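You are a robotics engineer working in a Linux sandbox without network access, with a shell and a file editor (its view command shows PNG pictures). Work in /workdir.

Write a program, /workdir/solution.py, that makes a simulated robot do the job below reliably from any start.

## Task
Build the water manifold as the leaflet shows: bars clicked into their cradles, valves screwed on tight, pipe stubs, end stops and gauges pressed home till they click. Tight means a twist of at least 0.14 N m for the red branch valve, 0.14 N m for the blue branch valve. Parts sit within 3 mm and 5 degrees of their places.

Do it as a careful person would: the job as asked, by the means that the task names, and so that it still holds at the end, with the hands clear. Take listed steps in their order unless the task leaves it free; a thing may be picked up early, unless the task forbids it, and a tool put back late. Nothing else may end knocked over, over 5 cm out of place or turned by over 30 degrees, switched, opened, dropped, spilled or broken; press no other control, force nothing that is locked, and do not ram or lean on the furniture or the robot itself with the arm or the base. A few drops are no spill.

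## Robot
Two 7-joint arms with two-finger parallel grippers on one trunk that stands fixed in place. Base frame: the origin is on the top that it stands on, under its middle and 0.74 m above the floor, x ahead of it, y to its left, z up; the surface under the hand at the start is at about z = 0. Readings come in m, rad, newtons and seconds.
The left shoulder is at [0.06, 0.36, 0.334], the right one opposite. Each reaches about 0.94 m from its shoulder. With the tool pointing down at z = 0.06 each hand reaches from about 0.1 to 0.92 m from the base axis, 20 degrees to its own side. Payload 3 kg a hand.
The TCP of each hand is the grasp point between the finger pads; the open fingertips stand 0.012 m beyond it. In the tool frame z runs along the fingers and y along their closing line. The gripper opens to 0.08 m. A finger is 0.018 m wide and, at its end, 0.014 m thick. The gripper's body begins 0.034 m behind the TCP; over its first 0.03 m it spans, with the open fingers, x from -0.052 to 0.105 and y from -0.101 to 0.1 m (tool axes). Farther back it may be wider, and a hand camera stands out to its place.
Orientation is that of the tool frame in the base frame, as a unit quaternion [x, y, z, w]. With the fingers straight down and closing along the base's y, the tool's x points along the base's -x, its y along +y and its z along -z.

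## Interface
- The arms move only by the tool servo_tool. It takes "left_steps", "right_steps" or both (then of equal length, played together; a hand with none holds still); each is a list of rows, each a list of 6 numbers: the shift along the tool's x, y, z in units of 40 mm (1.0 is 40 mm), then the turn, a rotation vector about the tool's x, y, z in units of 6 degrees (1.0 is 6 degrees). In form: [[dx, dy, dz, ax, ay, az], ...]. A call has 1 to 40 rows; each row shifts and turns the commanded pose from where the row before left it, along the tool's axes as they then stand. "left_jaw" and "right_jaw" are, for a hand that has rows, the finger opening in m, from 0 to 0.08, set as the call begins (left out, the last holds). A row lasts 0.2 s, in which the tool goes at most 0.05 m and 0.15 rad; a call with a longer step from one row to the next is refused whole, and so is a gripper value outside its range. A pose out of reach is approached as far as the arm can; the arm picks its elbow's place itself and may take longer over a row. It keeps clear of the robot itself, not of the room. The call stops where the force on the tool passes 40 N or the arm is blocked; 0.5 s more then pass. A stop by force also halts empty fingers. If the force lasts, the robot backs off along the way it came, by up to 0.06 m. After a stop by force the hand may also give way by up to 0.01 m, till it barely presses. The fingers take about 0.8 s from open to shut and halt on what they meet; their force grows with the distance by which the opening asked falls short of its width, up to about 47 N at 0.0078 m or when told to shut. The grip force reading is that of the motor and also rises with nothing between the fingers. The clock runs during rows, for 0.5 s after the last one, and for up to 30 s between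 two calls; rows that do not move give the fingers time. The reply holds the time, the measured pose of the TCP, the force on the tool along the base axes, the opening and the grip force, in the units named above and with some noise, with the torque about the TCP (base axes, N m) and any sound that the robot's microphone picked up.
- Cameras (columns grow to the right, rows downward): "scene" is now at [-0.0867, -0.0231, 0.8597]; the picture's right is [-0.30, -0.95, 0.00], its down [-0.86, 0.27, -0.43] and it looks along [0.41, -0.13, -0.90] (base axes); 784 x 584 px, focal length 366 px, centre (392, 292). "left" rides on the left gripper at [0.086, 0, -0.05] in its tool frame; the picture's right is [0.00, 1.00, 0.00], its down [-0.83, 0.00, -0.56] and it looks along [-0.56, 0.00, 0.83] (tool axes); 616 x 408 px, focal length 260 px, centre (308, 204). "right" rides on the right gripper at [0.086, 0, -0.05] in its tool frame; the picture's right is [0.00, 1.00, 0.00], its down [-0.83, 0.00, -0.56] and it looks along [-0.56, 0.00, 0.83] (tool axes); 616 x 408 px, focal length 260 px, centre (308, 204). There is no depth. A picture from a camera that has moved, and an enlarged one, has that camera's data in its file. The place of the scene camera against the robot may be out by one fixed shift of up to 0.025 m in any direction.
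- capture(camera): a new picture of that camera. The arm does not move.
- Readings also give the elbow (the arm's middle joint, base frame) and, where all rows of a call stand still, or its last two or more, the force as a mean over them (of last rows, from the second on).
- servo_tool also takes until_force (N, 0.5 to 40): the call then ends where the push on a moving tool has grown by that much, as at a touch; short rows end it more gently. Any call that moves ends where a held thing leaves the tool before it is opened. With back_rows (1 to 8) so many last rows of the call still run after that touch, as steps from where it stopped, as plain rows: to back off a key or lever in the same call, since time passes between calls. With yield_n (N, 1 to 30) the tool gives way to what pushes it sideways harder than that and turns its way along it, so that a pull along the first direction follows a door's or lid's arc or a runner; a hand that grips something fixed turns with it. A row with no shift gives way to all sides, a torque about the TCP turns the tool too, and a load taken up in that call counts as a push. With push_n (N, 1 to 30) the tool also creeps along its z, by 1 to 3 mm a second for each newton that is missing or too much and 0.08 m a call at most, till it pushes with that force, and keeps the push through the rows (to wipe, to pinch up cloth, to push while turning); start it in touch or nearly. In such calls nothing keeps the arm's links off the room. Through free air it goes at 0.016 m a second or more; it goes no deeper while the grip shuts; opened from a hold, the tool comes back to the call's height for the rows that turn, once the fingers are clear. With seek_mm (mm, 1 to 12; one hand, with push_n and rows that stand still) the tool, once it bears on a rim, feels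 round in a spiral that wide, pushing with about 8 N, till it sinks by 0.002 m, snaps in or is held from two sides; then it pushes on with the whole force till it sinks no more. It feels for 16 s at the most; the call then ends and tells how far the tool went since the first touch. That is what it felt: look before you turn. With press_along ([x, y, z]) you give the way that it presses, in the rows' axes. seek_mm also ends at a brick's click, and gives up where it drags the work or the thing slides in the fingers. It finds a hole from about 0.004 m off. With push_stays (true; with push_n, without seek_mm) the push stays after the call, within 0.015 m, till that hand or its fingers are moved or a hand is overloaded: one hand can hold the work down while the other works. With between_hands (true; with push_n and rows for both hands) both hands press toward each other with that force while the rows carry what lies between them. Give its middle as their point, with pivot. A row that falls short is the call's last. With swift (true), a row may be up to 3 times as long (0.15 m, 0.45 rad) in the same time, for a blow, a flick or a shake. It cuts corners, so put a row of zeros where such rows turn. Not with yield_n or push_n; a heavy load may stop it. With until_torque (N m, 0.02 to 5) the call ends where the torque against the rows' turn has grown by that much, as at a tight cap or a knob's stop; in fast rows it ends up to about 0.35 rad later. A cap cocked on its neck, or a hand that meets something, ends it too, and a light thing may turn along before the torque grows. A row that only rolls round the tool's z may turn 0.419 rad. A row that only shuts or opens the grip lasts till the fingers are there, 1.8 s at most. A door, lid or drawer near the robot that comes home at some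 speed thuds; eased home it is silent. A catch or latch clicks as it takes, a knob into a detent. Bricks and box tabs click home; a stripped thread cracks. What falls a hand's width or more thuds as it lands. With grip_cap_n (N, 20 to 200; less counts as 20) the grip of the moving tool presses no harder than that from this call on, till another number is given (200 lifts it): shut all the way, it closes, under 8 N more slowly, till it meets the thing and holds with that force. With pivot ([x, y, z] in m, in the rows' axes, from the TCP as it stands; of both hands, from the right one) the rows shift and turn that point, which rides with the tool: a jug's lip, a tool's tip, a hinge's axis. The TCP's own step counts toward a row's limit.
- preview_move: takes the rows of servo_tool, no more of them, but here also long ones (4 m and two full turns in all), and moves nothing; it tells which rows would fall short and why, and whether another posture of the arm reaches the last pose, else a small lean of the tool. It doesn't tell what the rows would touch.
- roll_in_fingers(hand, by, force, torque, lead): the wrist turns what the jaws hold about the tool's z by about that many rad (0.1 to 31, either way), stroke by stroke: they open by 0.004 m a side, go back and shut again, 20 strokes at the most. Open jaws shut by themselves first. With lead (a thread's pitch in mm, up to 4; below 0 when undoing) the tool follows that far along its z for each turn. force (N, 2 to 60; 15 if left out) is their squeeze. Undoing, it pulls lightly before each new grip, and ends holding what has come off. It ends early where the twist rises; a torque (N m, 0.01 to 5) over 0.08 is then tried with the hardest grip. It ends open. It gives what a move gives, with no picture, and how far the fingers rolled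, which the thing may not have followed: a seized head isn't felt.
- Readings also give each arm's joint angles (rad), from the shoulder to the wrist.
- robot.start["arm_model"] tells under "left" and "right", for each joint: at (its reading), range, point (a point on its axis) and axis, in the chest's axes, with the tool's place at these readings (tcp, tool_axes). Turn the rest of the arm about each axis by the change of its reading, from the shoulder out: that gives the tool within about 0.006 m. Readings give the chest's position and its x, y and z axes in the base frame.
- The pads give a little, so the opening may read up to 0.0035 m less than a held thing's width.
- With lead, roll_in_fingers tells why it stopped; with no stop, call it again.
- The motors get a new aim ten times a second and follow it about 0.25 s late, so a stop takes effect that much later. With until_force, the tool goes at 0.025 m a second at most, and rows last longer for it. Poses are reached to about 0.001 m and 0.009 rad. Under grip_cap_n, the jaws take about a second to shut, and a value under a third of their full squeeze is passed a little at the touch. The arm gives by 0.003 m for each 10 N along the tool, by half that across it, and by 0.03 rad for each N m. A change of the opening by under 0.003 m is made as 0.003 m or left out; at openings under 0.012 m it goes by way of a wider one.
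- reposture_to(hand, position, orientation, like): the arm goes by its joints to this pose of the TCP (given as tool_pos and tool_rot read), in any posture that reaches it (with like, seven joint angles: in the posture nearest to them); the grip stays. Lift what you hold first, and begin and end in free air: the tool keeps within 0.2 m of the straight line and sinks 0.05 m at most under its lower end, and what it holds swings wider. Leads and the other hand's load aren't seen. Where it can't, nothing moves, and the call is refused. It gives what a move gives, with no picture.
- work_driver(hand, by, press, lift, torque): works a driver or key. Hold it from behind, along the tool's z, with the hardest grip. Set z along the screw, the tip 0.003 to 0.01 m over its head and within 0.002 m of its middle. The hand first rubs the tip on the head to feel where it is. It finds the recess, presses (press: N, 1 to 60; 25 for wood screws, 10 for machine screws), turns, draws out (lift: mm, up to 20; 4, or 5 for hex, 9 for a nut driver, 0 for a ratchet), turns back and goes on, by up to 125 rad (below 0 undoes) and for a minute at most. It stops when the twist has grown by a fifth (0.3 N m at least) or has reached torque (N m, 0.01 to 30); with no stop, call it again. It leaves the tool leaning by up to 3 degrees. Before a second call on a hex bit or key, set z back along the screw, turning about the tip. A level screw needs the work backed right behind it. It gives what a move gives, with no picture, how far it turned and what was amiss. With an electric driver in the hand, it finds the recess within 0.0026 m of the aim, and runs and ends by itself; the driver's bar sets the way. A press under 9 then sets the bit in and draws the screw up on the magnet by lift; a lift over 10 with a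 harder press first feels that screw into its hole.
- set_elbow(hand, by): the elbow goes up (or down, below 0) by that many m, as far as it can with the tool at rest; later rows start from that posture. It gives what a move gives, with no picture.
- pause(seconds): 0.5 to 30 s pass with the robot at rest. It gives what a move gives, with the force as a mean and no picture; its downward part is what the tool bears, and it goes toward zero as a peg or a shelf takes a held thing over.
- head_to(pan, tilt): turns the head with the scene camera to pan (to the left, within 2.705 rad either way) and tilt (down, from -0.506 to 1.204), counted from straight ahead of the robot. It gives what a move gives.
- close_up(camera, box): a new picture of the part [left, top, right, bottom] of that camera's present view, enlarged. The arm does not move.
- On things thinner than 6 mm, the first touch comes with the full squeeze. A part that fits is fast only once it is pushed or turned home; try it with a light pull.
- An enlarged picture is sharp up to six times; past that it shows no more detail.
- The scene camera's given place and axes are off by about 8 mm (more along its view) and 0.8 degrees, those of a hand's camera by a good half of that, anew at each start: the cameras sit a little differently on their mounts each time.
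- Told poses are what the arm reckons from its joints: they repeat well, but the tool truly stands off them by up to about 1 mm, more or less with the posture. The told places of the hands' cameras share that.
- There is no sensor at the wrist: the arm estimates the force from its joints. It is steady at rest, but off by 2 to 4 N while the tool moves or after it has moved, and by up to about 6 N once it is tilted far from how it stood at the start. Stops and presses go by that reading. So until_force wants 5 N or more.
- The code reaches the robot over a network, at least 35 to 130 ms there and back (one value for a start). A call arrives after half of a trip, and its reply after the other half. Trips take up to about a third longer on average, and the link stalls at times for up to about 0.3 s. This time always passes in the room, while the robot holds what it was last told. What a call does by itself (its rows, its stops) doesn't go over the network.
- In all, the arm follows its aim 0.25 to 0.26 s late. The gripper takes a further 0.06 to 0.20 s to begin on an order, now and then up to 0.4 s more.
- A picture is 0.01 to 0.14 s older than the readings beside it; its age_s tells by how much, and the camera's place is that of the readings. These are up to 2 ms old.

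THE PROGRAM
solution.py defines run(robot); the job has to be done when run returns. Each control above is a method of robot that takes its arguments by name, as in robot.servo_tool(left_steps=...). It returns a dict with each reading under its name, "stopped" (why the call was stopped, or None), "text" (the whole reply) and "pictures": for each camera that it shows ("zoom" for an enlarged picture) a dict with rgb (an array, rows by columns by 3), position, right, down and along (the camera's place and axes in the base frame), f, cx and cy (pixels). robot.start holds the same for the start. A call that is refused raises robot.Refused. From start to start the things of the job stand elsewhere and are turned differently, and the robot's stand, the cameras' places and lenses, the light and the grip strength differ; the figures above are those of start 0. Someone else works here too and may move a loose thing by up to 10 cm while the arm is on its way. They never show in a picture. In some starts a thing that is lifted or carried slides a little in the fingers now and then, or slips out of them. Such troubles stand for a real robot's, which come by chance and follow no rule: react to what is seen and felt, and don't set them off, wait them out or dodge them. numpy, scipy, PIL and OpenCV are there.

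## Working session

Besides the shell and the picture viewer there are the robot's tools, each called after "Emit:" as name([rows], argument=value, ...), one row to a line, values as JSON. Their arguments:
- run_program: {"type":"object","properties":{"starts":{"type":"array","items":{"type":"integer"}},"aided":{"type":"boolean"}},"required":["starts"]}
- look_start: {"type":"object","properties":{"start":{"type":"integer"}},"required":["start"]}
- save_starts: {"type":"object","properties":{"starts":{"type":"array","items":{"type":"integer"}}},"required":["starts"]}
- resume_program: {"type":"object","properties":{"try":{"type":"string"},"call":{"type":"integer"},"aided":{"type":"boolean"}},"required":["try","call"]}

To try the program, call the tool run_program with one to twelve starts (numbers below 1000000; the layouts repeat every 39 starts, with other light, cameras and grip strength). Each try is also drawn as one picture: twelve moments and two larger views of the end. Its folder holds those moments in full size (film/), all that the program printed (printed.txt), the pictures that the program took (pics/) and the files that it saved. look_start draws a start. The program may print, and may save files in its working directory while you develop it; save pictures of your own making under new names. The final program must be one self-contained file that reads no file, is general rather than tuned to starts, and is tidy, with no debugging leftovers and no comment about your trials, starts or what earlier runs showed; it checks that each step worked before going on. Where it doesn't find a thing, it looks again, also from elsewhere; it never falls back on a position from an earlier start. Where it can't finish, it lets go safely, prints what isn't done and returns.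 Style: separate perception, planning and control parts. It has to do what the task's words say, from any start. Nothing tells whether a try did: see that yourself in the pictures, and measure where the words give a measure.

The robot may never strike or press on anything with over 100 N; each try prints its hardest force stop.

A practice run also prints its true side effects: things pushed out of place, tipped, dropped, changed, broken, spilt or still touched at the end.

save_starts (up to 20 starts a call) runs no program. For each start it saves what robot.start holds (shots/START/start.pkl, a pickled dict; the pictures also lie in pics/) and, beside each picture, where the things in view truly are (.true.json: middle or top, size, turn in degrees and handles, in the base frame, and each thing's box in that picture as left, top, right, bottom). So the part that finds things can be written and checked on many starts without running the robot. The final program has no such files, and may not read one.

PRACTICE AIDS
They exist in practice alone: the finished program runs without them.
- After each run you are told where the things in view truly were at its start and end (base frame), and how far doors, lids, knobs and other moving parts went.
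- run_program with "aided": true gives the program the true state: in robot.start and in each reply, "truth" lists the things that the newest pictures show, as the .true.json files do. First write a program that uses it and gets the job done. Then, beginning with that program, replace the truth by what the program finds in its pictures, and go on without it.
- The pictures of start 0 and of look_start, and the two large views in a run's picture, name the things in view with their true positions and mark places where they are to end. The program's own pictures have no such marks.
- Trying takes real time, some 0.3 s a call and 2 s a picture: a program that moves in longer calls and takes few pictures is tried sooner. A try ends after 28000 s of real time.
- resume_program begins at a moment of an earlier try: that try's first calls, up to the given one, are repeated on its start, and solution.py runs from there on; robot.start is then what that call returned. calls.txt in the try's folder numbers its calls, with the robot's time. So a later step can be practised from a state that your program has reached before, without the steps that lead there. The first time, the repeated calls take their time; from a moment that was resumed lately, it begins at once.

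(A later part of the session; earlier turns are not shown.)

```bash
cd /workdir && cat src/24_fit.py src/26_find.py src/30_scene.py
```

```text
# ======================================================================================
# Perception: fitting shapes to the colour edges of pictures
# ======================================================================================

def outline(view, thing, others, count=260):
    """Visible colour borders of a thing: points, their normals in the picture, inner colours."""
    starts, ends, solids = [], [], []
    for k, solid in enumerate(thing.shape.solids):
        corners = carry(thing.pose, solid.corners)
        if solid.colour != ANY and view.local(corners)[:, 2].min() > 0.01:
            ring = corners[cv2.convexHull(view.project(corners).astype(np.float32), returnPoints=False)[:, 0]]
            starts.append(ring), ends.append(np.roll(ring, -1, 0)), solids.append(np.full(len(ring), k))
    if not starts:
        return np.zeros((0, 3)), np.zeros((0, 2)), np.zeros(0, int)
    starts, ends, solids = np.concatenate(starts), np.concatenate(ends), np.concatenate(solids)
    step = view.project(ends) - view.project(starts)
    length = np.linalg.norm(step, axis=1) + 1e-9
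    total = np.cumsum(length)
    along = np.arange(1, total[-1], max(total[-1] / (2 * count), 2.0))
    edge = np.searchsorted(total, along)
    points = ends[edge] - (ends - starts)[edge] * ((total[edge] - along) / length[edge])[:, None]
    normals = unit(step[edge, ::-1] * [1, -1])
    pixels = view.project(points)
    keep = view.shows(points, 4)
    points, normals, pixels, solids = points[keep], normals[keep], pixels[keep], solids[edge][keep]
    things = [thing] + [o for o in others if o is not thing]
    n = len(points)
    depth, owner, solid, colour = view.trace(
        np.concatenate([pixels - 0.7 * normals, pixels + 0.7 * normals, pixels + 3 * normals]), things)
    inner, outer, beyond = colour[:n], colour[n:2 * n], colour[2 * n:]
    covered = (owner[n:2 * n] > 0) & (depth[n:2 * n] < depth[:n] - 2 * MM)
    keep = (owner[:n] == 0) & (solid[:n] == solids) & (inner != outer) & (inner != beyond) & ~covered
    return points[keep], normals[keep], inner[keep]


def edge_offsets(view, points, normals, inner, reach):
    """How far along its normal each border really lies (pixels), and how clear it is (0..1)."""
    span = max(reach * view.f / np.median(view.local(points)[:, 2]), 3.0)
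    steps = np.linspace(-1.25 * span, 1.25 * span, 2 * int(min(1.25 * span, 30) + 1) + 1)
    profile = view.sample(view.project(points)[:, None] + steps[:, None] * normals[:, None])
    profile = np.take_along_axis(profile, inner[:, None, None], 2)[..., 0]
    fall = profile[:, :-1] - profile[:, 1:]
    places = (steps[:-1] + steps[1:]) / 2
    wide = cv2.boxFilter(fall, -1, (5, 1), normalize=False, borderType=cv2.BORDER_CONSTANT)
    best = (wide * (1 - 0.5 * (places / span) ** 2)).argmax(1)
    window = np.maximum(fall, 0) * (np.abs(np.arange(len(places)) - best[:, None]) <= 3) + 1e-9
    return (window * places).sum(1) / window.sum(1), wide[np.arange(len(best)), best].clip(0, 1)


def edge_terms(view, thing, others, reach):
    """Least-squares terms of a thing's borders: misfit (m), weight, and its slope in a base twist."""
    points, normals, inner = outline(view, thing, others)
    if len(points) < 6:
        return np.zeros(0), np.zeros(0), np.zeros((0, 6))
    offsets, clear = edge_offsets(view, points, normals, inner, reach)
    p = view.local(points)
    misfit = offsets * p[:, 2] / view.f
    across = np.c_[normals, -(normals * p[:, :2]).sum(1) / p[:, 2]] @ view.pose[:3, :3].T
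    scale = max(0.35 * reach, 0.8 * np.median(p[:, 2]) / view.f)
    weight = soft((clear - 0.4) / 0.4) / (1 + (misfit / scale) ** 2) ** 2
    return misfit, weight, np.c_[across, np.cross(points, across)]


def twist_basis(anchor):
    """Matrix that turns a twist in the anchor's frame into a twist in the base frame."""
    R, p = anchor[:3, :3], anchor[:3, 3]
    return np.block([[R, np.cross(p, R.T).T], [np.zeros((3, 3)), R]])


def fit(thing, views, others, anchor, spread, reaches=(6 * MM, 3 * MM, 1.5 * MM, 0.8 * MM)):
    """Moves a thing till its borders lie on those of the pictures; gives the share that does.

    `spread` tells how far it is expected to shift along and turn about the anchor's axes.
    """
    start, spread = thing.pose, np.r_[spread, 0.4 * MM]  # the last unknown lets all borders swell alike
    state, support = np.zeros(7), 0.0
    for reach in reaches:
        for _ in range(2):
            terms = [edge_terms(view, thing, others, reach) for view in views]
            misfit, weight, slope = (np.concatenate(t) for t in zip(*terms))
            if len(misfit) < 6:
                return 0.0
            basis = twist_basis(anchor @ frame(p=state[:3]))
            J = np.c_[slope @ basis, np.ones(len(misfit))] * spread
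            w = weight / (0.25 * reach) ** 2 * min(1.0, 40 / len(misfit))
            scaled = np.divide(state, spread, out=np.zeros(7), where=spread > 0)
            state += spread * np.linalg.solve(J.T @ (J * w[:, None]) + np.eye(7), J.T @ (w * (misfit - state[6])) - scaled)
            thing.pose = anchor @ twist(state[:6]) @ inverse(anchor) @ start
            support = float((weight > 0.03).mean())
    return support


def fit_on_bench(thing, views, others, reaches=(6 * MM, 3 * MM, 1.5 * MM)):
    """Fits a thing that can only slide and turn on a level surface."""
    round_ = thing.kind in ROUND and abs(thing.axis[2]) > 0.99
    spread = (0.01, 0.01, 0, 0, 0, 0 if round_ else 0.2)
    return fit(thing, views, others, frame(p=thing.middle), spread, reaches)


def fit_in_hand(thing, tool, views, others):
    """Fits a held thing, which may have slid or turned between the pads; gives the share of borders found."""
    closing = tool[:3, 1]
    along = unit(np.cross(np.cross(closing, thing.axis if abs(thing.axis @ closing) < 0.7 else tool[:3, 2]), closing))
    anchor = frame(np.c_[np.cross(closing, along), closing, along], tool[:3, 3])
    roll = {"valve": 0.1, "bar": 0.01}.get(thing.kind, 0)
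    slipped = Thing(thing.kind, thing.colour, thing.pose)
    firm = fit(thing, views, others, anchor, (2 * MM, 1 * MM, 0.2 * MM, 0.002, 0.004, roll))
    loose = fit(slipped, views, others, anchor, (4 * MM, 1 * MM, 5 * MM, 0.01, 0.15, roll), np.array([12, 8, 5, 3, 1.5, 0.8]) * MM)
    if loose > firm + 0.05:
        thing.pose = slipped.pose
    return max(firm, loose)


def calibrate(views, board, others):
    """The correction of a hand camera's mount that makes its views agree on the board."""
    spread = np.array([6 * MM] * 3 + [0.01] * 3 + [0.02, 0.02, 0.5 * MM, 0.001, 0.001, 0.05])
    start, state = board.pose, np.zeros(12)
    for reach in np.repeat((12 * MM, 6 * MM, 3 * MM, 1.5 * MM, 1 * MM), 2):
        H, g = np.eye(12), -state / spread
        for view in views:
            view.pose = view.told @ twist(state[:6])
            misfit, weight, slope = edge_terms(view, board, others, reach)
            J = np.c_[-slope @ twist_basis(view.pose), slope @ twist_basis(board.pose)] * spread
            w = weight / (0.25 * reach) ** 2 * 40 / max(len(misfit), 40)
            H, g = H + J.T @ (J * w[:, None]), g + J.T @ (w * misfit)
        state = state + spread * np.linalg.solve(H, g)
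        board.pose = start @ twist(state[6:])
    return twist(state[:6])


# How well a seen colour (column) bears out an expected one (row).
LIKENESS = np.array([[1, -1, -1, -1, -1, -1, 0],
                     [-1, 1, 0, 0, 0, 0, 0],
                     [-1, 0, 1, -0.7, -1, -0.3, -0.2],
                     [-1, 0, -0.7, 1, -1, -0.5, -0.3],
                     [-1, -1, -1, -1, 1, -0.5, -0.3],
                     [-1, -1, -1, -1, -1, 1, 0.2],
                     [0, 0, 0, 0, 0, 0, 0],
                     [0, 0, 0, 0, 0, 0, 0]], np.float32)
TELLING = np.array([0, 1, 1, 2.5, 2.5, 1, 0, 0], np.float32)  # the weight of each colour


def agreement(thing, views, others):
    """How well the pictures bear a thing out (-1..1), and how much of it they show (m2, share)."""
    things = [thing] + [o for o in others if o is not thing]
    score = area = shown = 0.0
    for view in views:
        corners = carry(thing.pose, thing.shape.corners)
        if view.local(corners)[:, 2].min() < 0.01:
            continue
        pixels = view.project(corners)
        low, high = pixels.min(0), pixels.max(0)
        step = np.sqrt(np.prod(high - low) / 900)
        grid = np.stack(np.meshgrid(*(np.arange(a, b, step) for a, b in zip(low, high))), -1).reshape(-1, 2)
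        depth, _, _, colour = view.trace(grid, [thing])
        on = TELLING[colour] > 0
        grid, depth, colour = grid[on], depth[on], colour[on]
        seen = view.shows(view.eye + view.rays(grid) * depth[:, None]) & (view.trace(grid, things)[1] == 0)
        if seen.any():
            weight = (TELLING[colour] * (step * depth / view.f) ** 2)[seen]
            likeness = (view.sample(grid[None, seen])[0] * LIKENESS[colour[seen]]).sum(1).clip(-1, 1)
            score, area, shown = score + weight @ likeness, area + weight.sum(), max(shown, seen.mean())
    return score / max(area, 1e-9), area, shown


# ======================================================================================
# Perception: finding things
# ======================================================================================

class Sheet:
    """A view laid flat on a level just above the bench, for matching stencils of the parts."""
    CELL, LEVEL, PAD = 2 * MM, 0.02, 130

    def __init__(self, view, area, known):
        self.eye, self.origin = view.eye, np.asarray(area[0]) - self.PAD * self.CELL
        x, y = np.meshgrid(*(np.arange(a, b, self.CELL) for a, b in zip(*area)))
        points = np.stack([x, y, np.full_like(x, self.LEVEL)], -1)
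        share = view.sample(view.project(points)) * view.shows(points)[..., None]
        self.share = np.pad(share, ((self.PAD, self.PAD), (self.PAD, self.PAD), (0, 0)))
        for thing in known:
            self.blank(thing)

    def cells(self, points):
        """Where points appear on the sheet."""
        ray = points - self.eye
        on_level = self.eye + ray * (self.LEVEL - self.eye[2]) / np.minimum(ray[..., 2:], -0.01)
        return (on_level[..., :2] - self.origin) / self.CELL

    def blank(self, thing):
        mask = np.zeros(self.share.shape[:2], np.uint8)
        for solid in thing.shape.solids:
            ring = cv2.convexHull(self.cells(carry(thing.pose, solid.corners)).round().astype(np.int32))
            cv2.fillConvexPoly(mask, ring, 1)
            cv2.polylines(mask, [ring], True, 1, 2)
        self.share[mask > 0] = 0

    def stencil(self, shape, pose, colours):
        """Weights for each colour, with a rim that should not show it, and the corner cell."""
        corners = [carry(pose, s.corners) for s in shape.solids]
        cells = [self.cells(c) for c in corners]
        low = np.concatenate(cells).min(0).astype(int) - 4
        size = np.concatenate(cells).max(0).astype(int) + 5 - low
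        label = np.zeros(size[::-1] * 2, np.uint8)
        for k in np.argsort([-np.linalg.norm(c.mean(0) - self.eye) for c in corners]):
            ring = cv2.convexHull((cells[k] - low + 0.25).astype(np.float32) * 2)
            cv2.fillConvexPoly(label, (ring * 16).astype(np.int32), int(shape.colours[k]), shift=4)
        rim = cv2.dilate(label, np.ones((11, 11))).astype(bool) & ~cv2.dilate(label, np.ones((3, 3))).astype(bool)
        weights = np.stack([TELLING[c] * (label == c) - 0.6 / len(colours) * rim for c in colours], -1)
        return cv2.resize(weights.astype(np.float32), size.tolist(), interpolation=cv2.INTER_AREA), low

    def matches(self, kind, colour, rests, low, high):
        """For each way of resting, the best place with the middle between two cells: (gain, thing, rest)."""
        shape = shape_of(kind, colour)
        colours = [c for c in set(shape.colours) if TELLING[c] > 0]
        middle = (low + high) // 2
        place = self.origin + middle * self.CELL
        x0, y0 = np.maximum(low - self.PAD, 0)
        evidence = (self.share[y0:high[1] + self.PAD, x0:high[0] + self.PAD] @ LIKENESS[colours].T).clip(-1, 1)
        found = []
        for rest in rests:
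            best = (0.0, None, rest)
            for yaw in np.arange(0, rest.turns - 1e-6, rest.step):
                pose = shift(*place) @ spin(EZ, yaw) @ rest.pose
                weights, corner = self.stencil(shape, pose, colours)
                x, y = corner + low - middle - (x0, y0)
                width, height = weights.shape[1::-1] + high - low
                window = evidence[max(y, 0):y + height, max(x, 0):x + width]
                if window.shape[:2] == (height, width):
                    _, score, _, at = cv2.minMaxLoc(cv2.matchTemplate(window, weights, cv2.TM_CCORR))
                    gain = score - 0.35 * np.abs(weights).sum()
                    if gain > best[0]:
                        best = (gain, Thing(kind, colour, shift(*(at + low - middle) * self.CELL) @ pose), rest)
            if best[1]:
                found.append(best)
        return found

    def blobs(self, colours):
        """Patches of these colours: first cell, last cell, and the area of each colour (m2)."""
        mask = (self.share[..., colours].sum(-1) > 0.5).astype(np.uint8)
        mask = cv2.morphologyEx(mask, cv2.MORPH_CLOSE, np.ones((3, 3)))
        count, labels, stats, _ = cv2.connectedComponentsWithStats(cv2.morphologyEx(mask, cv2.MORPH_OPEN, np.ones((3, 3))))
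        for k in range(1, count):
            x, y, w, h, cells = stats[k]
            if cells >= 40:
                inside = cv2.dilate((labels[y - 3:y + h + 3, x - 3:x + w + 3] == k).astype(np.uint8), np.ones((7, 7)))
                areas = self.share[y - 3:y + h + 3, x - 3:x + w + 3][inside > 0].sum(0) * self.CELL ** 2
                yield np.array([x, y]), np.array([x + w, y + h]), areas

    def guesses(self, kinds):
        """Explains the sheet's coloured patches by things of these kinds: lists of rivals, the best first."""
        colours = list({c for kind in kinds for c in shape_of(*kind).colours if TELLING[c] > 0})
        found, tried = [], set()
        for _ in range(5):
            for low, high, areas in [b for b in self.blobs(colours) if (*b[0], *b[1]) not in tried]:
                matches = sorted((m for kind, colour in kinds if could_be(kind, colour, areas)
                                  for m in self.matches(kind, colour, rest_poses(kind), low, high)), key=lambda m: -m[0])
                if not matches:
                    tried.add((*low, *high))
                    continue
                rivals = []
                for gain, thing, rest in matches[:4]:
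                    if (high - low).max() * self.CELL > 2 * thing.shape.radius + 0.04:
                        cell = ((thing.middle[:2] - self.origin) / self.CELL).astype(int)
                        closer = self.matches(thing.kind, thing.colour, [rest], cell - 8, cell + 8)
                        thing = closer[0][1] if closer else thing
                    rivals += [thing] * int(gain > 0.55 * matches[0][0])
                found.append(rivals)
                self.blank(rivals[0])
        return found


def could_be(kind, colour, areas):
    """Whether a patch holds enough of the colours that a kind of thing must show (mm2)."""
    needs = {"board": {WOOD: 15000}, "rack": {WOOD: 2000}, "bar": {BRASS: 2000, colour: 300},
             "valve": {BRASS: 250, colour: 50}, "end stop": {BRASS: 200}, "gauge": {}}.get(kind, {colour: 400})
    if kind == "gauge" and areas[WHITE] < 300 * MM ** 2:
        needs = {BRASS: 200}
    return all(areas[c] > a * MM ** 2 for c, a in needs.items())


def overlap(a, b):
    """Whether two things would take up the same room; a stub may stand in a rack."""
    if np.linalg.norm(a.middle - b.middle) > a.shape.radius + b.shape.radius:
        return False
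    if "rack" in (a.kind, b.kind) and (a.racked or b.racked):
        return False
    cores = carry(a.pose, [solid.corners.mean(0) for solid in a.shape.solids])
    return b.shape.distance(carry(inverse(b.pose), np.r_[a.points, cores])).min() < -4.5 * MM


def merit(thing, views, others, least):
    """How much of the pictures a thing explains; 0 unless one of them bears it out this well."""
    ratings = [agreement(thing, [view], others) for view in views]
    if max(score * (shown > 0.3) for score, _, shown in ratings) < least:
        return 0.0
    if min(score * (shown > 0.7) for score, _, shown in ratings) < -0.5:
        return 0.0
    odd = thing.axis[2] < -0.5 or (thing.kind in ROUND and thing.axis[2] < 0.9)
    return (0.8 if odd else 1.0) * sum((score - 0.2) * size for score, size, _ in ratings)


def choose(rated, known):
    """The best of some rated things that have room beside each other and the known ones."""
    found = []
    for gain, thing in sorted(rated, key=lambda r: -r[0]):
        if gain > 0 and not any(overlap(thing, o) for o in known + found):
            found.append(thing)
    return found


def discover(views, kinds, known, area, former=()):
    """The things of some kinds (with their colours) beside the known ones; former ones may stay."""
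    rated = []
    for thing in former:
        fit_on_bench(thing, views, known + list(former))
        rated.append((1.08 * merit(thing, views, known + list(former), 0.25), thing))
    for view in views:
        guesses = Sheet(view, area, known).guesses(kinds)
        for thing in itertools.chain(*guesses):
            others = known + [rivals[0] for rivals in guesses if not overlap(rivals[0], thing)]
            support = fit_on_bench(thing, [view], others)
            if support > (0.5 if thing.kind == "gauge" else 0.25) and within(thing.middle, area, 0.01):
                rated.append((merit(thing, views, others, 0.55), thing))
    return choose(rated, known)


def at_rest(kind, pose, board):
    """The pose in which a thing comes to rest on the bench or the board, let go just above it."""
    def tilt(rest):
        up = rest.pose[2, :3]
        return np.arccos(np.clip(up @ pose[2, :3], -1, 1)) if kind not in ROUND else abs(np.arccos(up[2]) - np.arccos(pose[2, 2].clip(-1, 1)))
    shape, rest = shape_of(kind, RED), min(rest_poses(kind), key=tilt)
    middle = carry(pose, shape.middle)
    along = np.argmin(np.abs(rest.pose[2, :3])) if abs(rest.pose[2, 2]) > 0.9 else 2
    yaw = heading(pose[:3, along]) - heading(rest.pose[:3, along])
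    on_board = board.shape.distance(carry(inverse(board.pose), [(*middle[:2], BOARD_TOP / 2)]))[0] < 0
    return shift(*middle[:2], BOARD_TOP * on_board) @ spin(EZ, yaw) @ rest.pose


def stubs_in(rack, views, known, former):
    """The stubs that stand in a rack's holes, besides the known ones."""
    rated = []
    for x, kind, colour in itertools.product(RACK_HOLES, LENGTHS, ROWS):
        stub = Thing(kind, colour, rack.pose @ shift(x, 0, RACK_FLOOR))
        same = next((f for f in former if (f.kind, f.colour) == (kind, colour) and overlap(f, stub)), None)
        others = known + [f for f in former if not overlap(f, stub)]
        if same:
            same.pose = stub.pose
        rated.append((1.1 * merit(same, views, others, 0.25), same) if same else (merit(stub, views, others, 0.5), stub))
    return choose(rated, known)


def find_leaflet(views, board):
    """The leaflet behind the board: the pose in which its card's rim parts pale from coloured."""
    corners = shape_of("leaflet", WHITE).solids[0].corners[[0, 2, 3, 1]]
    share = np.linspace(0.02, 0.98, 16)[:, None, None]
    rim = corners + share * (np.roll(corners, -1, 0) - corners)
    inward = unit(np.roll(corners, -2, 0) - np.roll(corners, -1, 0))
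    best = np.array([board.pose[0, 3] + 0.24, board.pose[1, 3], 0.0])
    for step, counts in ((0.016, (9, 13, 8)), (0.006, (3, 3, 3)), (0.003, (3, 3, 3))):
        tries = best + step * np.array(list(itertools.product(*(range(-n, n + 1) for n in counts)))) * (1, 1, 3)
        poses = frame(rot(EZ, tries[:, 2]), tries * (1, 1, 0))
        inner, outer = (carry(poses, (rim + side * step * inward).reshape(-1, 3)) for side in (1, -1))
        score = np.zeros(len(tries))
        for view in views:
            pale = [view.sample(view.project(p)) @ np.array([0, 0, 0, 0, 0, 1, 0.7]) for p in (inner, outer)]
            score += ((pale[0] - pale[1]) * (view.shows(inner) & view.shows(outer))).sum(1)
        best = tries[score.argmax()]
    return Thing("leaflet", WHITE, poses[score.argmax()]) if score.max() > 8 else None


# ======================================================================================
# Perception: what is known of the room
# ======================================================================================

class Camera:
    """A hand camera: its place on the tool, and what has been learnt of its mount and colours."""

    def __init__(self, picture, tool):
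        self.on_tool = inverse(tool) @ View(picture).told
        self.mount, self.cast = np.eye(4), 0.0

    def view(self, shot):
        view = View(shot.picture, self.mount, self.cast)
        fingers = hand_shape(round(shot.opening / MM)).solids[:4]
        view.mask_robot([carry(view.told @ inverse(self.on_tool), f.corners) for f in fingers], shot.balls)
        return view

    def overhead(self, place, yaws):
        """Tool poses that hold the camera at a place, looking straight down."""
        return frame(rot(EZ, yaws) @ np.diag([1.0, -1.0, -1.0]), place) @ inverse(self.on_tool)


@dataclass
class Shot:
    """A picture, with the opening of its hand and the balls that cover the arms."""
    picture: dict
    opening: float
    balls: np.ndarray


class Scene:
    """The things in the room: fixed ones, loose ones, and those mounted on the board."""

    def __init__(self, feet):
        self.fixed = [Thing("mast", ANY, np.eye(4))] + [Thing("arm foot", ANY, frame(p=foot)) for foot in feet]
        self.unseen = [Thing(kind, ANY, np.eye(4)) for kind in ("clutter", "back of the bench")]
        self.board, self.loose, self.mounted = None, [], []
        self.bench = np.array([(-0.06, -0.42), (0.8, 0.42)])

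    @property
    def things(self):
        return self.fixed + self.mounted + self.loose

    def set_board(self, board):
        self.board = board
        self.fixed.append(board)
        self.bench = board.pose[:2, 3] + np.array([(-0.375, -0.675), (0.515, 0.675)])

    def update(self, views, middle=None, reach=None, held=()):
        """Brings the loose things, or those round one place, up to date with new pictures."""
        def known():
            return self.things + list(held)
        area = self.bench if middle is None else np.clip(middle[:2] + np.array([[-reach], [reach]]), *self.bench)
        former = [t for t in self.loose if within(t.middle, area) and agreement(t, views, known())[2] > 0.4]
        self.loose = [t for t in self.loose if t not in former]
        racks, stubs = [t for t in former if t.kind == "rack"], [t for t in former if t.racked]
        margin = np.clip(area + [[-0.12], [0.12]], *self.bench)
        self.loose += discover(views, [("rack", WOOD)], known() + stubs, margin, racks)
        for rack in [t for t in self.loose if t.kind == "rack"]:
            self.loose += stubs_in(rack, views, known(), stubs)
        self.loose += discover(views, list(PARTS), known(), margin, [t for t in former if t not in racks + stubs])

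    def has(self, part):
        return any((t.kind, t.colour) == (part.kind, part.colour) for t in self.loose)

    def missing(self):
        return PARTS - Counter((t.kind, t.colour) for t in self.things)
```

```bash
cd /workdir && cat src/40_kin.py src/42_room.py src/44_station.py src/46_grasp.py
```

```text
# ======================================================================================
# Planning: the arms
# ======================================================================================

def angle_about(axis, u, v):
    """The turn about the axis that brings u to v."""
    dot = (u * v).sum(-1) - (u @ axis) * (v @ axis)
    return np.arctan2(np.cross(u, v) @ axis, dot)


def two_turns(a, b, u, v, side):
    """Angles with rot(a) rot(b) u = v for crossing axes, and whether they exist."""
    c = a @ b
    alpha = (c * (u @ b) - v @ a) / (c * c - 1)
    beta = (c * (v @ a) - u @ b) / (c * c - 1)
    rest = ((u * u).sum(-1) - alpha ** 2 - beta ** 2 - 2 * alpha * beta * c) / (1 - c * c)
    gamma = side * np.sqrt(np.maximum(rest, 0))
    z = alpha[..., None] * a + beta[..., None] * b + gamma[..., None] * np.cross(a, b)
    return angle_about(a, z, v), angle_about(b, u, z), rest > 0


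# Balls that cover an arm standing straight up: link, place from the shoulder, radius (mm).
ARM_BALLS = np.array([
    (0, 0, -75, 0, 60), (0, 0, -30, 0, 60), (0, 0, -30, -60, 58), (0, 0, 0, -120, 58),
    (1, 0, 30, 0, 60), (1, 0, 75, 0, 60), (1, 0, 30, 60, 58), (1, 0, 0, 120, 58), (1, 0, 0, 170, 58),
    (2, 0, 0, 220, 60), (2, 35, 25, 272, 60), (2, 82, 60, 316, 56), (2, 82, 20, 316, 56),
    (3, 82, -20, 316, 56), (3, 82, -60, 316, 56), (3, 35, -25, 360, 60), (3, 0, 0, 415, 60),
    (4, 0, 0, 475, 60), (4, 0, 45, 520, 52), (4, 0, 80, 570, 38), (4, 0, 90, 615, 38), (4, 0, 90, 655, 40),
    (4, 0, 80, 700, 54), (4, 0, 45, 700, 54),
    (5, 0, 0, 700, 54), (5, 45, 0, 705, 56), (5, 88, 0, 735, 52), (5, 88, 0, 690, 50)])
# Balls in the tool's frame: the last link, then the hand, which only the other arm takes for balls.
WRIST_BALLS = np.array([(0, 0, -160, 48), (0, 0, -130, 48), (0, -68, -126, 27), (0, 72, -118, 14)])
HAND_BALLS = np.array([(0, y, -70, 50) for y in (-70, 0, 70)] + [(85, 0, -70, 32), (0, 35, -10, 32), (0, -35, -10, 32)])
UPRIGHT = np.array([0, 0, 0, 0, 0, np.pi, 0])
PARKED = np.array([-0.9, -0.9, 0.0, 2.5, 0.0, 1.5, 0.0])


class Arm:
    """Kinematics of one arm, from the model that the robot gives."""

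    def __init__(self, start, hand):
        model = start["arm_model"][hand]
        chest = frame(np.array(start["chest axes"]).T, start["chest position"])
        self.hand, self.side = hand, 1 if hand == "left" else -1
        self.rest = np.array(model["at"])
        self.low, self.high = np.array(model["range"]).T
        self.points = carry(chest, model["point"])
        self.axes = unit(np.array(model["axis"]) @ chest[:3, :3].T)
        axes = Rotation.from_matrix(np.array(model["tool_axes"]).T).as_matrix()
        self.tool = chest @ frame(axes, model["tcp"])
        self.shoulder = self.points[0]
        self.foot = self.shoulder * (1, 1, 0)
        upright, on_tool = self.links(UPRIGHT), np.concatenate([WRIST_BALLS, HAND_BALLS]) * MM
        self.ball_links = np.r_[ARM_BALLS[:, 0], np.full(len(on_tool), 6)]
        self.ball_radii = np.r_[ARM_BALLS[:, 4] * MM, on_tool[:, 3]]
        self.ball_places = np.r_[[carry(inverse(upright[b[0]]), self.shoulder + b[1:4] * MM) for b in ARM_BALLS],
                                 carry(self.tool, on_tool[:, :3])]

    def links(self, q):
        """How each of the seven links stands moved from the model's posture."""
        q = np.asarray(q, float)
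        T, out = np.eye(4), []
        for i in range(7):
            T = T @ spin(self.axes[i], q[..., i] - self.rest[i], self.points[i])
            out.append(T)
        return out

    def tool_pose(self, q):
        return self.links(q)[-1] @ self.tool

    def balls(self, q):
        """Middles and radii of the balls that cover the arm."""
        middles = [carry(T, self.ball_places[self.ball_links == k]) for k, T in enumerate(self.links(q))]
        middles = np.concatenate(middles, -2)
        return np.concatenate([middles, np.broadcast_to(self.ball_radii[:, None], middles[..., :1].shape)], -1)

    def follow(self, q, poses):
        """Postures near a stack of given ones for nearby tool poses, and whether they reach them."""
        for _ in range(4):
            links = self.links(q)
            tool = links[-1] @ self.tool
            miss = np.c_[poses[:, :3, 3] - tool[:, :3, 3],
                         0.3 * rotvec(poses[:, :3, :3] @ np.swapaxes(tool[:, :3, :3], 1, 2))]
            axes = np.stack([T[:, :3, :3] @ a for T, a in zip(links, self.axes)], 1)
            points = np.stack([carry(T, p) for T, p in zip(links, self.points)], 1)
            Jt = np.concatenate([np.cross(axes, tool[:, None, :3, 3] - points), 0.3 * axes], -1)
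            free = np.clip(np.minimum(q - self.low, self.high - q) / 0.15, 0.02, 1)[..., None] * Jt
            step = (free @ np.linalg.solve(np.swapaxes(Jt, 1, 2) @ free + 1e-5 * np.eye(6), miss[..., None]))[..., 0]
            q = np.clip(q + step.clip(-0.3, 0.3), self.low, self.high)
        return q, np.linalg.norm(miss, axis=1) < 0.5 * MM

    def postures(self, poses, last_joint=None):
        """All postures for a stack of tool poses, the last joint sampled: (pose index, q)."""
        a, p = self.axes, self.points
        shoulder, wrist = p[0], p[4]
        if last_joint is None:
            last_joint = np.linspace(self.low[6] + 0.05, self.high[6] - 0.05, 48)
        t7 = np.broadcast_to(last_joint - self.rest[6], (len(poses), np.shape(last_joint)[-1]))
        G = (poses @ inverse(self.tool))[:, None] @ spin(a[6], -t7, p[6])
        index = np.repeat(np.arange(len(poses)), t7.shape[1])
        G, t7 = G.reshape(-1, 4, 4), t7.ravel()
        u, v = wrist - p[3], shoulder - p[3]
        ru, rv = np.linalg.norm(np.cross(u, a[3])), np.linalg.norm(np.cross(v, a[3]))
        span = ((carry(G, wrist) - shoulder) ** 2).sum(-1) - ((u - v) @ a[3]) ** 2
        cosine = (ru ** 2 + rv ** 2 - span) / (2 * ru * rv)
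        t4 = angle_about(a[3], u, v) - np.arccos(np.clip(cosine, -1, 1))
        t4 = self.within_range(t4, 3)
        keep = (np.abs(cosine) < 1) & (t4 + self.rest[3] < self.high[3])
        index, G, t4, t7 = index[keep], G[keep], t4[keep], t7[keep]
        seen_from_forearm = carry(spin(a[3], -t4, p[3]), shoulder) - wrist
        seen_from_hand = carry(inverse(G), shoulder) - wrist
        found = []
        for wrist_side in (1, -1):
            t5, t6, real = two_turns(a[4], a[5], seen_from_hand, seen_from_forearm, wrist_side)
            R = G[:, :3, :3] @ rot(a[5], -t6) @ rot(a[4], -t5) @ rot(a[3], -t4)
            for shoulder_side in (1, -1):
                t1, t2, _ = two_turns(a[0], a[1], a[2], R @ a[2], shoulder_side)
                t3 = angle_about(a[2], a[3], rot(a[1], -t2) @ rot(a[0], -t1) @ R @ a[3])
                t = self.within_range(np.stack([t1, t2, t3, t4, t5, t6, t7], -1), slice(None))
                ok = real & (t + self.rest < self.high).all(-1)
                found.append((index[ok], t[ok] + self.rest))
        return np.concatenate([f[0] for f in found]), np.concatenate([f[1] for f in found])

    def within_range(self, turn, joint):
        floor = self.low[joint] - self.rest[joint]
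        return (turn - floor) % (2 * np.pi) + floor

    def margin(self, q):
        return np.minimum(q - self.low, self.high - q).min(-1)

    def strain(self, q):
        """How awkward postures are: near joint ends, stretched, or with the elbow swung round."""
        room = np.minimum(q - self.low, self.high - q)
        near_ends = (np.maximum(1 - room / (0.4, 0.3, 0.4, 0.2, 0.4, 0.3, 0.5), 0) ** 2).sum(-1)
        stretched = np.maximum(1 - q[..., 3], 0) ** 2
        return 3 * near_ends + 8 * stretched + 0.35 * q[..., 2] ** 2 + 0.25 * q[..., 4] ** 2


# ======================================================================================
# Planning: free ways for an arm
# ======================================================================================

AMPLE = 30 * MM  # more clearance than this is not worked out
LINK_MARGIN = 12 * MM  # the links keep this much farther off than the hand


@dataclass
class Load:
    """What a hand is like on a way: its opening, and the thing in it with its pose in the tool's frame."""
    opening: float
    thing: Thing = None
    hold: np.ndarray = None

    def shape(self):
        return hand_shape(round(self.opening / MM))

    def points(self):
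        points = self.thing.shape.points
        return carry(self.hold, points[::1 + len(points) // 300])


class Room:
    """What one arm has to keep clear of."""

    def __init__(self, arm, things, other_balls, bench):
        self.arm, self.other_balls, self.bench = arm, other_balls, bench
        self.points = np.concatenate([t.points for t in things])
        self.tree = KDTree(self.points)

    def hand_clearance(self, tools, load):
        """Room between the hand and the things, and between the hand and the bench, for each pose."""
        corners = carry(tools, load.shape.corners)
        low, high = corners.min(1) - AMPLE, corners.max(1) + AMPLE
        points = self.points[((self.points > low.min(0)) & (self.points < high.max(0))).all(1)]
        free = np.full(len(tools), AMPLE)
        for k, T in enumerate(tools):
            near = points[((points > low[k]) & (points < high[k])).all(1)]
            near = (near - T[:3, 3]) @ T[:3, :3]
            near = near[(np.abs(near - load.shape.middle) < np.ptp(load.shape.corners, axis=0) / 2 + AMPLE).all(1)]
            if len(near):
                free[k] = min(AMPLE, load.shape.distance(near).min())
        return free, corners[..., 2].min(1)

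    def nearest(self, points, limit=AMPLE):
        return np.minimum(self.tree.query(points, distance_upper_bound=limit)[0], limit)

    def link_clearance(self, q, load):
        """Room round the links, and between the hand and the robot, less the links' margin."""
        balls, tools = self.arm.balls(q), self.arm.tool_pose(q)
        links = balls[:, :-len(HAND_BALLS)]
        far = links[:, self.arm.ball_links[:links.shape[1]] >= 2]
        free = (self.nearest(far[..., :3], 0.11) - far[..., 3]).min(1)
        (_, y0), (x1, y1) = self.bench
        outer = balls[:, self.arm.ball_links >= 2]
        x, y, z, r = np.moveaxis(outer, -1, 0)
        beside = np.maximum(np.minimum(y1 + 0.1 - y, y - y0 + 0.1), np.minimum(z - 0.35, y - y0 + 0.33))
        free = np.minimum.reduce([free, (np.minimum(x1 + 0.02 - x, beside) - r).min(1), (far[..., 2] - far[..., 3]).min(1)])
        trunk = balls[:, self.arm.ball_links <= 1]
        wrist = links[:, len(ARM_BALLS) - 6:]
        other = np.broadcast_to(self.other_balls, (len(q),) + self.other_balls.shape)
        for ours, theirs in ((wrist, trunk), (links, other)):
            apart = np.linalg.norm(ours[:, :, None, :3] - theirs[:, None, :, :3], axis=-1)
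            free = np.minimum(free, (apart - ours[:, :, None, 3] - theirs[:, None, :, 3]).min((1, 2)))
        rest = np.concatenate([trunk, other], 1)
        middles = (rest[..., :3] - tools[:, None, :3, 3]) @ tools[:, :3, :3]
        apart = load.shape.distance(middles.reshape(-1, 3)).reshape(len(q), -1) - 0.85 * rest[..., 3]
        if load.thing:
            held = load.thing.shape.distance(carry(inverse(load.hold), middles.reshape(-1, 3)))
            apart = np.minimum(apart, held.reshape(len(q), -1) - rest[..., 3])
        return np.minimum(free, apart.min(1)) - LINK_MARGIN

    def clearance(self, q, load):
        tools = self.arm.tool_pose(q)
        free = [*self.hand_clearance(tools, load), self.link_clearance(q, load)]
        if load.thing:
            points = carry(tools, load.points)
            free += [self.nearest(points).min(1) - 2 * MM, points[..., 2].min(1)]
        return np.minimum.reduce(free)


class Router:
    """Finds a way in joint space that keeps well clear, save near its two ends."""
    WANTED = 24 * MM

    def __init__(self, room, load, start, goal):
        self.room, self.arm, self.load, self.start, self.goal = room, room.arm, load, start, goal
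        ends = np.array([start, goal])
        self.end_tools = self.arm.tool_pose(ends)
        self.end_free = room.clearance(ends, load) - 2 * MM
        self.most_tilt = max(np.arccos(-self.end_tools[:, 2, 2].clip(-1, 1)).max() + 0.3, 1.2)
        self.known = {}

    def steps(self, a, b):
        n = int(np.abs(b - a) @ (0.7, 0.7, 0.5, 0.5, 0.25, 0.25, 0.13) / 0.016) + 2
        return a + np.linspace(0, 1, n)[:, None] * (b - a)

    def free(self, a, b):
        key = a.tobytes() + b.tobytes()
            q = self.steps(a, b)
            self.known[key] = self.all_free(q[len(q) // 2 % 5::5]) and self.all_free(q)

    def all_free(self, q):
        tools = self.arm.tool_pose(q)
        from_ends = np.linalg.norm(tools[:, None, :3, 3] - self.end_tools[:, :3, 3], axis=-1)
        wanted = np.minimum((self.end_free + 0.15 * np.maximum(from_ends - 0.05, 0)).min(1), self.WANTED)
        if self.load.thing:
            over_bench = within(tools[:, :3, 3], self.room.bench)
            if not over_bench.all() or np.arccos(-tools[:, 2, 2].clip(-1, 1)).max() > self.most_tilt:
                return False
        return bool((self.room.clearance(q, self.load) >= wanted).all())

    def ladder(self, q):
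        """A posture, and the same with the tool raised ever higher."""
        rungs, tool = [q], self.arm.tool_pose(q)
        for height in (0.04, 0.08, 0.13, 0.19, 0.26):
            rungs.append(self.arm.follow(rungs[-1][None], raised(tool, height)[None])[0][0])
            if not self.free(rungs[-2], rungs[-1]):
                return rungs[:-1]
        return rungs

    def route(self):
        """Postures from the start to the goal, or None."""
        if self.free(self.start, self.goal):
            return [self.start, self.goal]
        up, down = self.ladder(self.start), self.ladder(self.goal)
        pairs = sorted(itertools.product(range(len(up)), range(len(down))), key=lambda p: sum(p) + max(p))
        for i, j in pairs:
            if self.free(up[i], down[j]):
                return self.shorten(up[:i + 1] + down[j::-1])
        for i, j in pairs[::3]:
            middle = (up[i] + down[j]) / 2
            for q2, q4 in ((0.0, 2.3), (-0.4, 2.3), (-0.6, 2.0)):
                via = np.array([middle[0], q2, 0, q4, 0, np.pi - q4 - q2, middle[6]])
                if self.free(up[i], via) and self.free(via, down[j]):
                    return self.shorten(up[:i + 1] + [via] + down[j::-1])
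        return self.grow(up, down)

    def grow(self, up, down):
        """Grows a random tree from each end till the two meet."""
        random = np.random.default_rng(0)
        trees = [[ladder[:k + 1] for k in range(len(ladder))] for ladder in (up, down)]
        for k in range(500):
            ours, theirs = trees[k % 2], trees[1 - k % 2]
            share = random.random(7)
            aim = share * self.start + (1 - share) * self.goal + random.normal(0, 0.6, 7)
            aim = aim.clip(self.arm.low + 0.05, self.arm.high - 0.05)
            path = min(ours, key=lambda p: np.linalg.norm(p[-1] - aim))
            q = path[-1] + (aim - path[-1]) * min(1, random.uniform(0.2, 1) / np.linalg.norm(aim - path[-1]))
            if self.free(path[-1], q):
                ours.append(path + [q])
                other = min(theirs, key=lambda p: np.linalg.norm(p[-1] - q))
                if self.free(q, other[-1]):
                    whole = ours[-1] + other[::-1]
                    return self.shorten(whole[::-1] if k % 2 else whole)
        return None

    def shorten(self, path):
        short, k = [path[0]], 0
        while k < len(path) - 1:
            k = next(j for j in range(len(path) - 1, k, -1) if j == k + 1 or self.free(path[k], path[j]))
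            short.append(path[k])
        return short


# ======================================================================================
# Planning: where a hand can work
# ======================================================================================

@dataclass
class Station:
    """A tool pose to work at, with the posture from which the hand comes straight down to it."""
    hand: str
    tool: np.ndarray
    lift: float
    posture: np.ndarray
    cost: float

    @property
    def hover(self):
        return raised(self.tool, self.lift)


def crowding(room, tools, load, lift, least=2 * MM):
    """What it costs to bring the hand down to these poses past the things; inf where it can't."""
    cost = np.zeros(len(tools))
    for height in np.r_[0, np.arange(0.02, lift + 0.019, 0.02)]:
        ok = np.flatnonzero(np.isfinite(cost))
        if len(ok):
            free, over_bench = room.hand_clearance(raised(tools[ok], height), load)
            tight = np.where((free > least) & (over_bench > 1.2 * MM), 5 * np.exp(-(free - 2 * MM) / (4 * MM)), np.inf)
            cost[ok] = np.maximum(cost[ok], tight)
    return cost


def stations(room, tools, load, lift, now):
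    """The best station for each tool pose, or None; `now` is the arm's present posture."""
    arm, best = room.arm, [None] * len(tools)
    costs = crowding(room, tools, load, lift)
    usable = np.flatnonzero(np.isfinite(costs))
    if not len(usable):
        return best
    index, q = arm.postures(tools[usable])
    keep = arm.margin(q) > 0.03
    index, q = usable[index[keep]], q[keep]
    travel = 0.03 * ((q - now) ** 2 @ (2, 2, 2, 1, 1, 1, 0.3))
    order = np.lexsort((arm.strain(q) + travel, index))
    index, q, travel = index[order], q[order], travel[order]
    rank = np.arange(len(index)) - np.searchsorted(index, index)
    for first, last in ((0, 2), (2, 8), (8, 32)):
        chosen = np.flatnonzero((rank >= first) & (rank < last) & np.array([b is None for b in best])[index])
        posture, worst = q[chosen], np.zeros(len(chosen))
        for height in np.linspace(0, lift, int(lift / 0.03) + 2):
            if not len(chosen):
                break
            posture, reached = arm.follow(posture, raised(tools[index[chosen]], height))
            free = room.link_clearance(posture, load)
            worst = np.maximum(worst, arm.strain(posture) + 3 * np.exp(-np.maximum(free, 0) / (10 * MM)))
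            ok = reached & (arm.margin(posture) > 0.02) & (free > 0)
            chosen, posture, worst = chosen[ok], posture[ok], worst[ok]
        for k, p, cost in zip(index[chosen], posture, worst + travel[chosen] + costs[index[chosen]]):
            if best[k] is None or cost < best[k].cost:
                best[k] = Station(arm.hand, tools[k], lift, p, cost)
    return best


def cheapest(options):
    return min((o for o in options if o is not None), key=lambda o: o.cost, default=None)


# ======================================================================================
# Planning: ways to take hold
# ======================================================================================

# How high on a part's axis the TCP lies when it takes the part from above, and the width there.
TOP_GRIPS = {"bar": (41.5 * MM, 20 * MM), "valve": (57 * MM, 24.5 * MM), "short stub": (60 * MM, 16 * MM),
             "long stub": (90 * MM, 16 * MM), "end stop": (18 * MM, 24.8 * MM), "gauge": (33 * MM, 42 * MM)}
LEANS = np.array([0, 15, -15, 30, -30, 45]) * DEG
RIGHTING_LEANS = np.array([44, 39, 48, -28, -23, -31]) * DEG
TIP_GAP = 2.2 * MM  # the fingertips keep this far above what a thing rests on


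@dataclass
class Grasp:
    """A tool pose in which a hand takes a thing as it rests."""
    tool: np.ndarray
    width: float
    cost: float
    lifts: bool = True  # if not, it is only good for sliding the thing

    @property
    def opening(self):
        return min(self.width + 13 * MM, 80 * MM)


def standing(thing):
    return bool(thing.axis[2] > 0.9)


def finger_reach(lean):
    """How far the fingertips of a leaning hand stand below its TCP, and beside it."""
    c, s = np.cos(lean), abs(np.sin(lean))
    return 12 * MM * c + 9 * MM * s, 12 * MM * s + 9 * MM * c


def grasp_at(place, floor, yaw, lean, width, cost):
    """A grasp with the hand leant toward the yaw (which lifts its camera) and its fingertips above a floor."""
    height = max(place[2], floor + finger_reach(lean)[0] + TIP_GAP)
    return Grasp(frame(pointing_down(yaw) @ rot(EY, lean), (*place[:2], height)), width, cost)


def grasps_from_above(thing, floor):
    """Grasps of the upper end of a thing that stands on either end."""
    height, width = TOP_GRIPS[thing.kind]
    leans, cost = LEANS, 0.0
    if thing.kind == "bar":
        floor, cost = floor + BAR_TOP - 0.5 * MM, 3.0
    elif not standing(thing):
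        height, width = 5 * MM, 30 * MM if thing.kind == "valve" else 24.8 * MM
        leans = np.r_[LEANS, 50 * DEG, 58 * DEG]
    place = carry(thing.pose, height * EZ)
    return [grasp_at(place, floor, yaw, lean, width, cost + 5 * abs(lean)) for lean in leans for yaw in ALL_ROUND]


def grasps_across(thing, floor, place, width, direction, cost):
    """Grasps whose fingers close square to a direction."""
    return [grasp_at(carry(thing.pose, place), floor, heading(direction) + turn, lean, width, cost + 5 * abs(lean))
            for turn in (0, np.pi) for lean in LEANS]


def righting_grasps(thing, floor):
    """Grasps of a lying thing's top end, leant so that a quarter turn of the hand stands it up."""
    height, width = TOP_GRIPS[thing.kind]
    found = []
    for lean in RIGHTING_LEANS:
        beside = finger_reach(lean)[1]
        along = {"bar": BAR_TOP + 2 * MM + beside, "valve": 45.8 * MM + beside, "end stop": 22 * MM}.get(thing.kind, height)
        found.append(grasp_at(carry(thing.pose, along * EZ), floor, heading(thing.axis) + np.pi * (lean < 0), lean,
                              width, 4 * abs(lean - (44 if lean > 0 else -28) * DEG) + (lean < 0)))
    return found


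def bar_grasps(bar, floor):
    found = grasps_from_above(bar, floor) if standing(bar) else righting_grasps(bar, floor)
    for x in np.array([0, 20, -20, 40, -40, 55, -55, 80, -80, 103, -103]) * MM:
        from_stud = abs((x + STUD_PITCH / 2) % STUD_PITCH - STUD_PITCH / 2)
        width = STUD_TOP if from_stud < 12 * MM and not standing(bar) else BAR_TOP
        place = (x, 0, 18 * MM if standing(bar) else width / 2)
        if standing(bar) or not 5 * MM < from_stud < 22 * MM:
            for grasp in grasps_across(bar, floor, place, width, bar.pose[:3, 0], min(abs(x) / 0.028, 2.5) ** 2):
                grasp.lifts = abs(x) < 0.06
                found.append(grasp)
    return found


def grasps(thing):
    """All the ways to take a thing, whatever stands round it."""
    floor, length = thing.points[:, 2].min(), thing.shape.corners[:, 2].max()
    if thing.kind == "bar":
        return bar_grasps(thing, floor)
    if abs(thing.axis[2]) > 0.8:
        return grasps_from_above(thing, floor)
    height, width = TOP_GRIPS[thing.kind]
    found = righting_grasps(thing, floor)
    place = (0, 0, height if thing.kind in ("valve", "gauge") else length / 2)
    found += grasps_across(thing, floor, place, width, thing.axis, 1)
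    if thing.kind == "valve":
        found += grasps_across(thing, floor, (0, 0, 1.5 * MM), 31 * MM, thing.axis, 2)
        if abs(thing.pose[2, 0]) < 0.3:
            found += grasps_across(thing, floor, (5.6 * MM, 0, 28 * MM), 37 * MM, thing.axis, 1)
    sideways = np.cross(thing.axis, EZ)
    for aside in (0, 4 * MM, -4 * MM) if length < 72 * MM else ():
        place = length / 2 * EZ + aside * sideways @ thing.pose[:3, :3]
        found += grasps_across(thing, floor, place, length, sideways, 1.5 + 200 * abs(aside))
    return found
```

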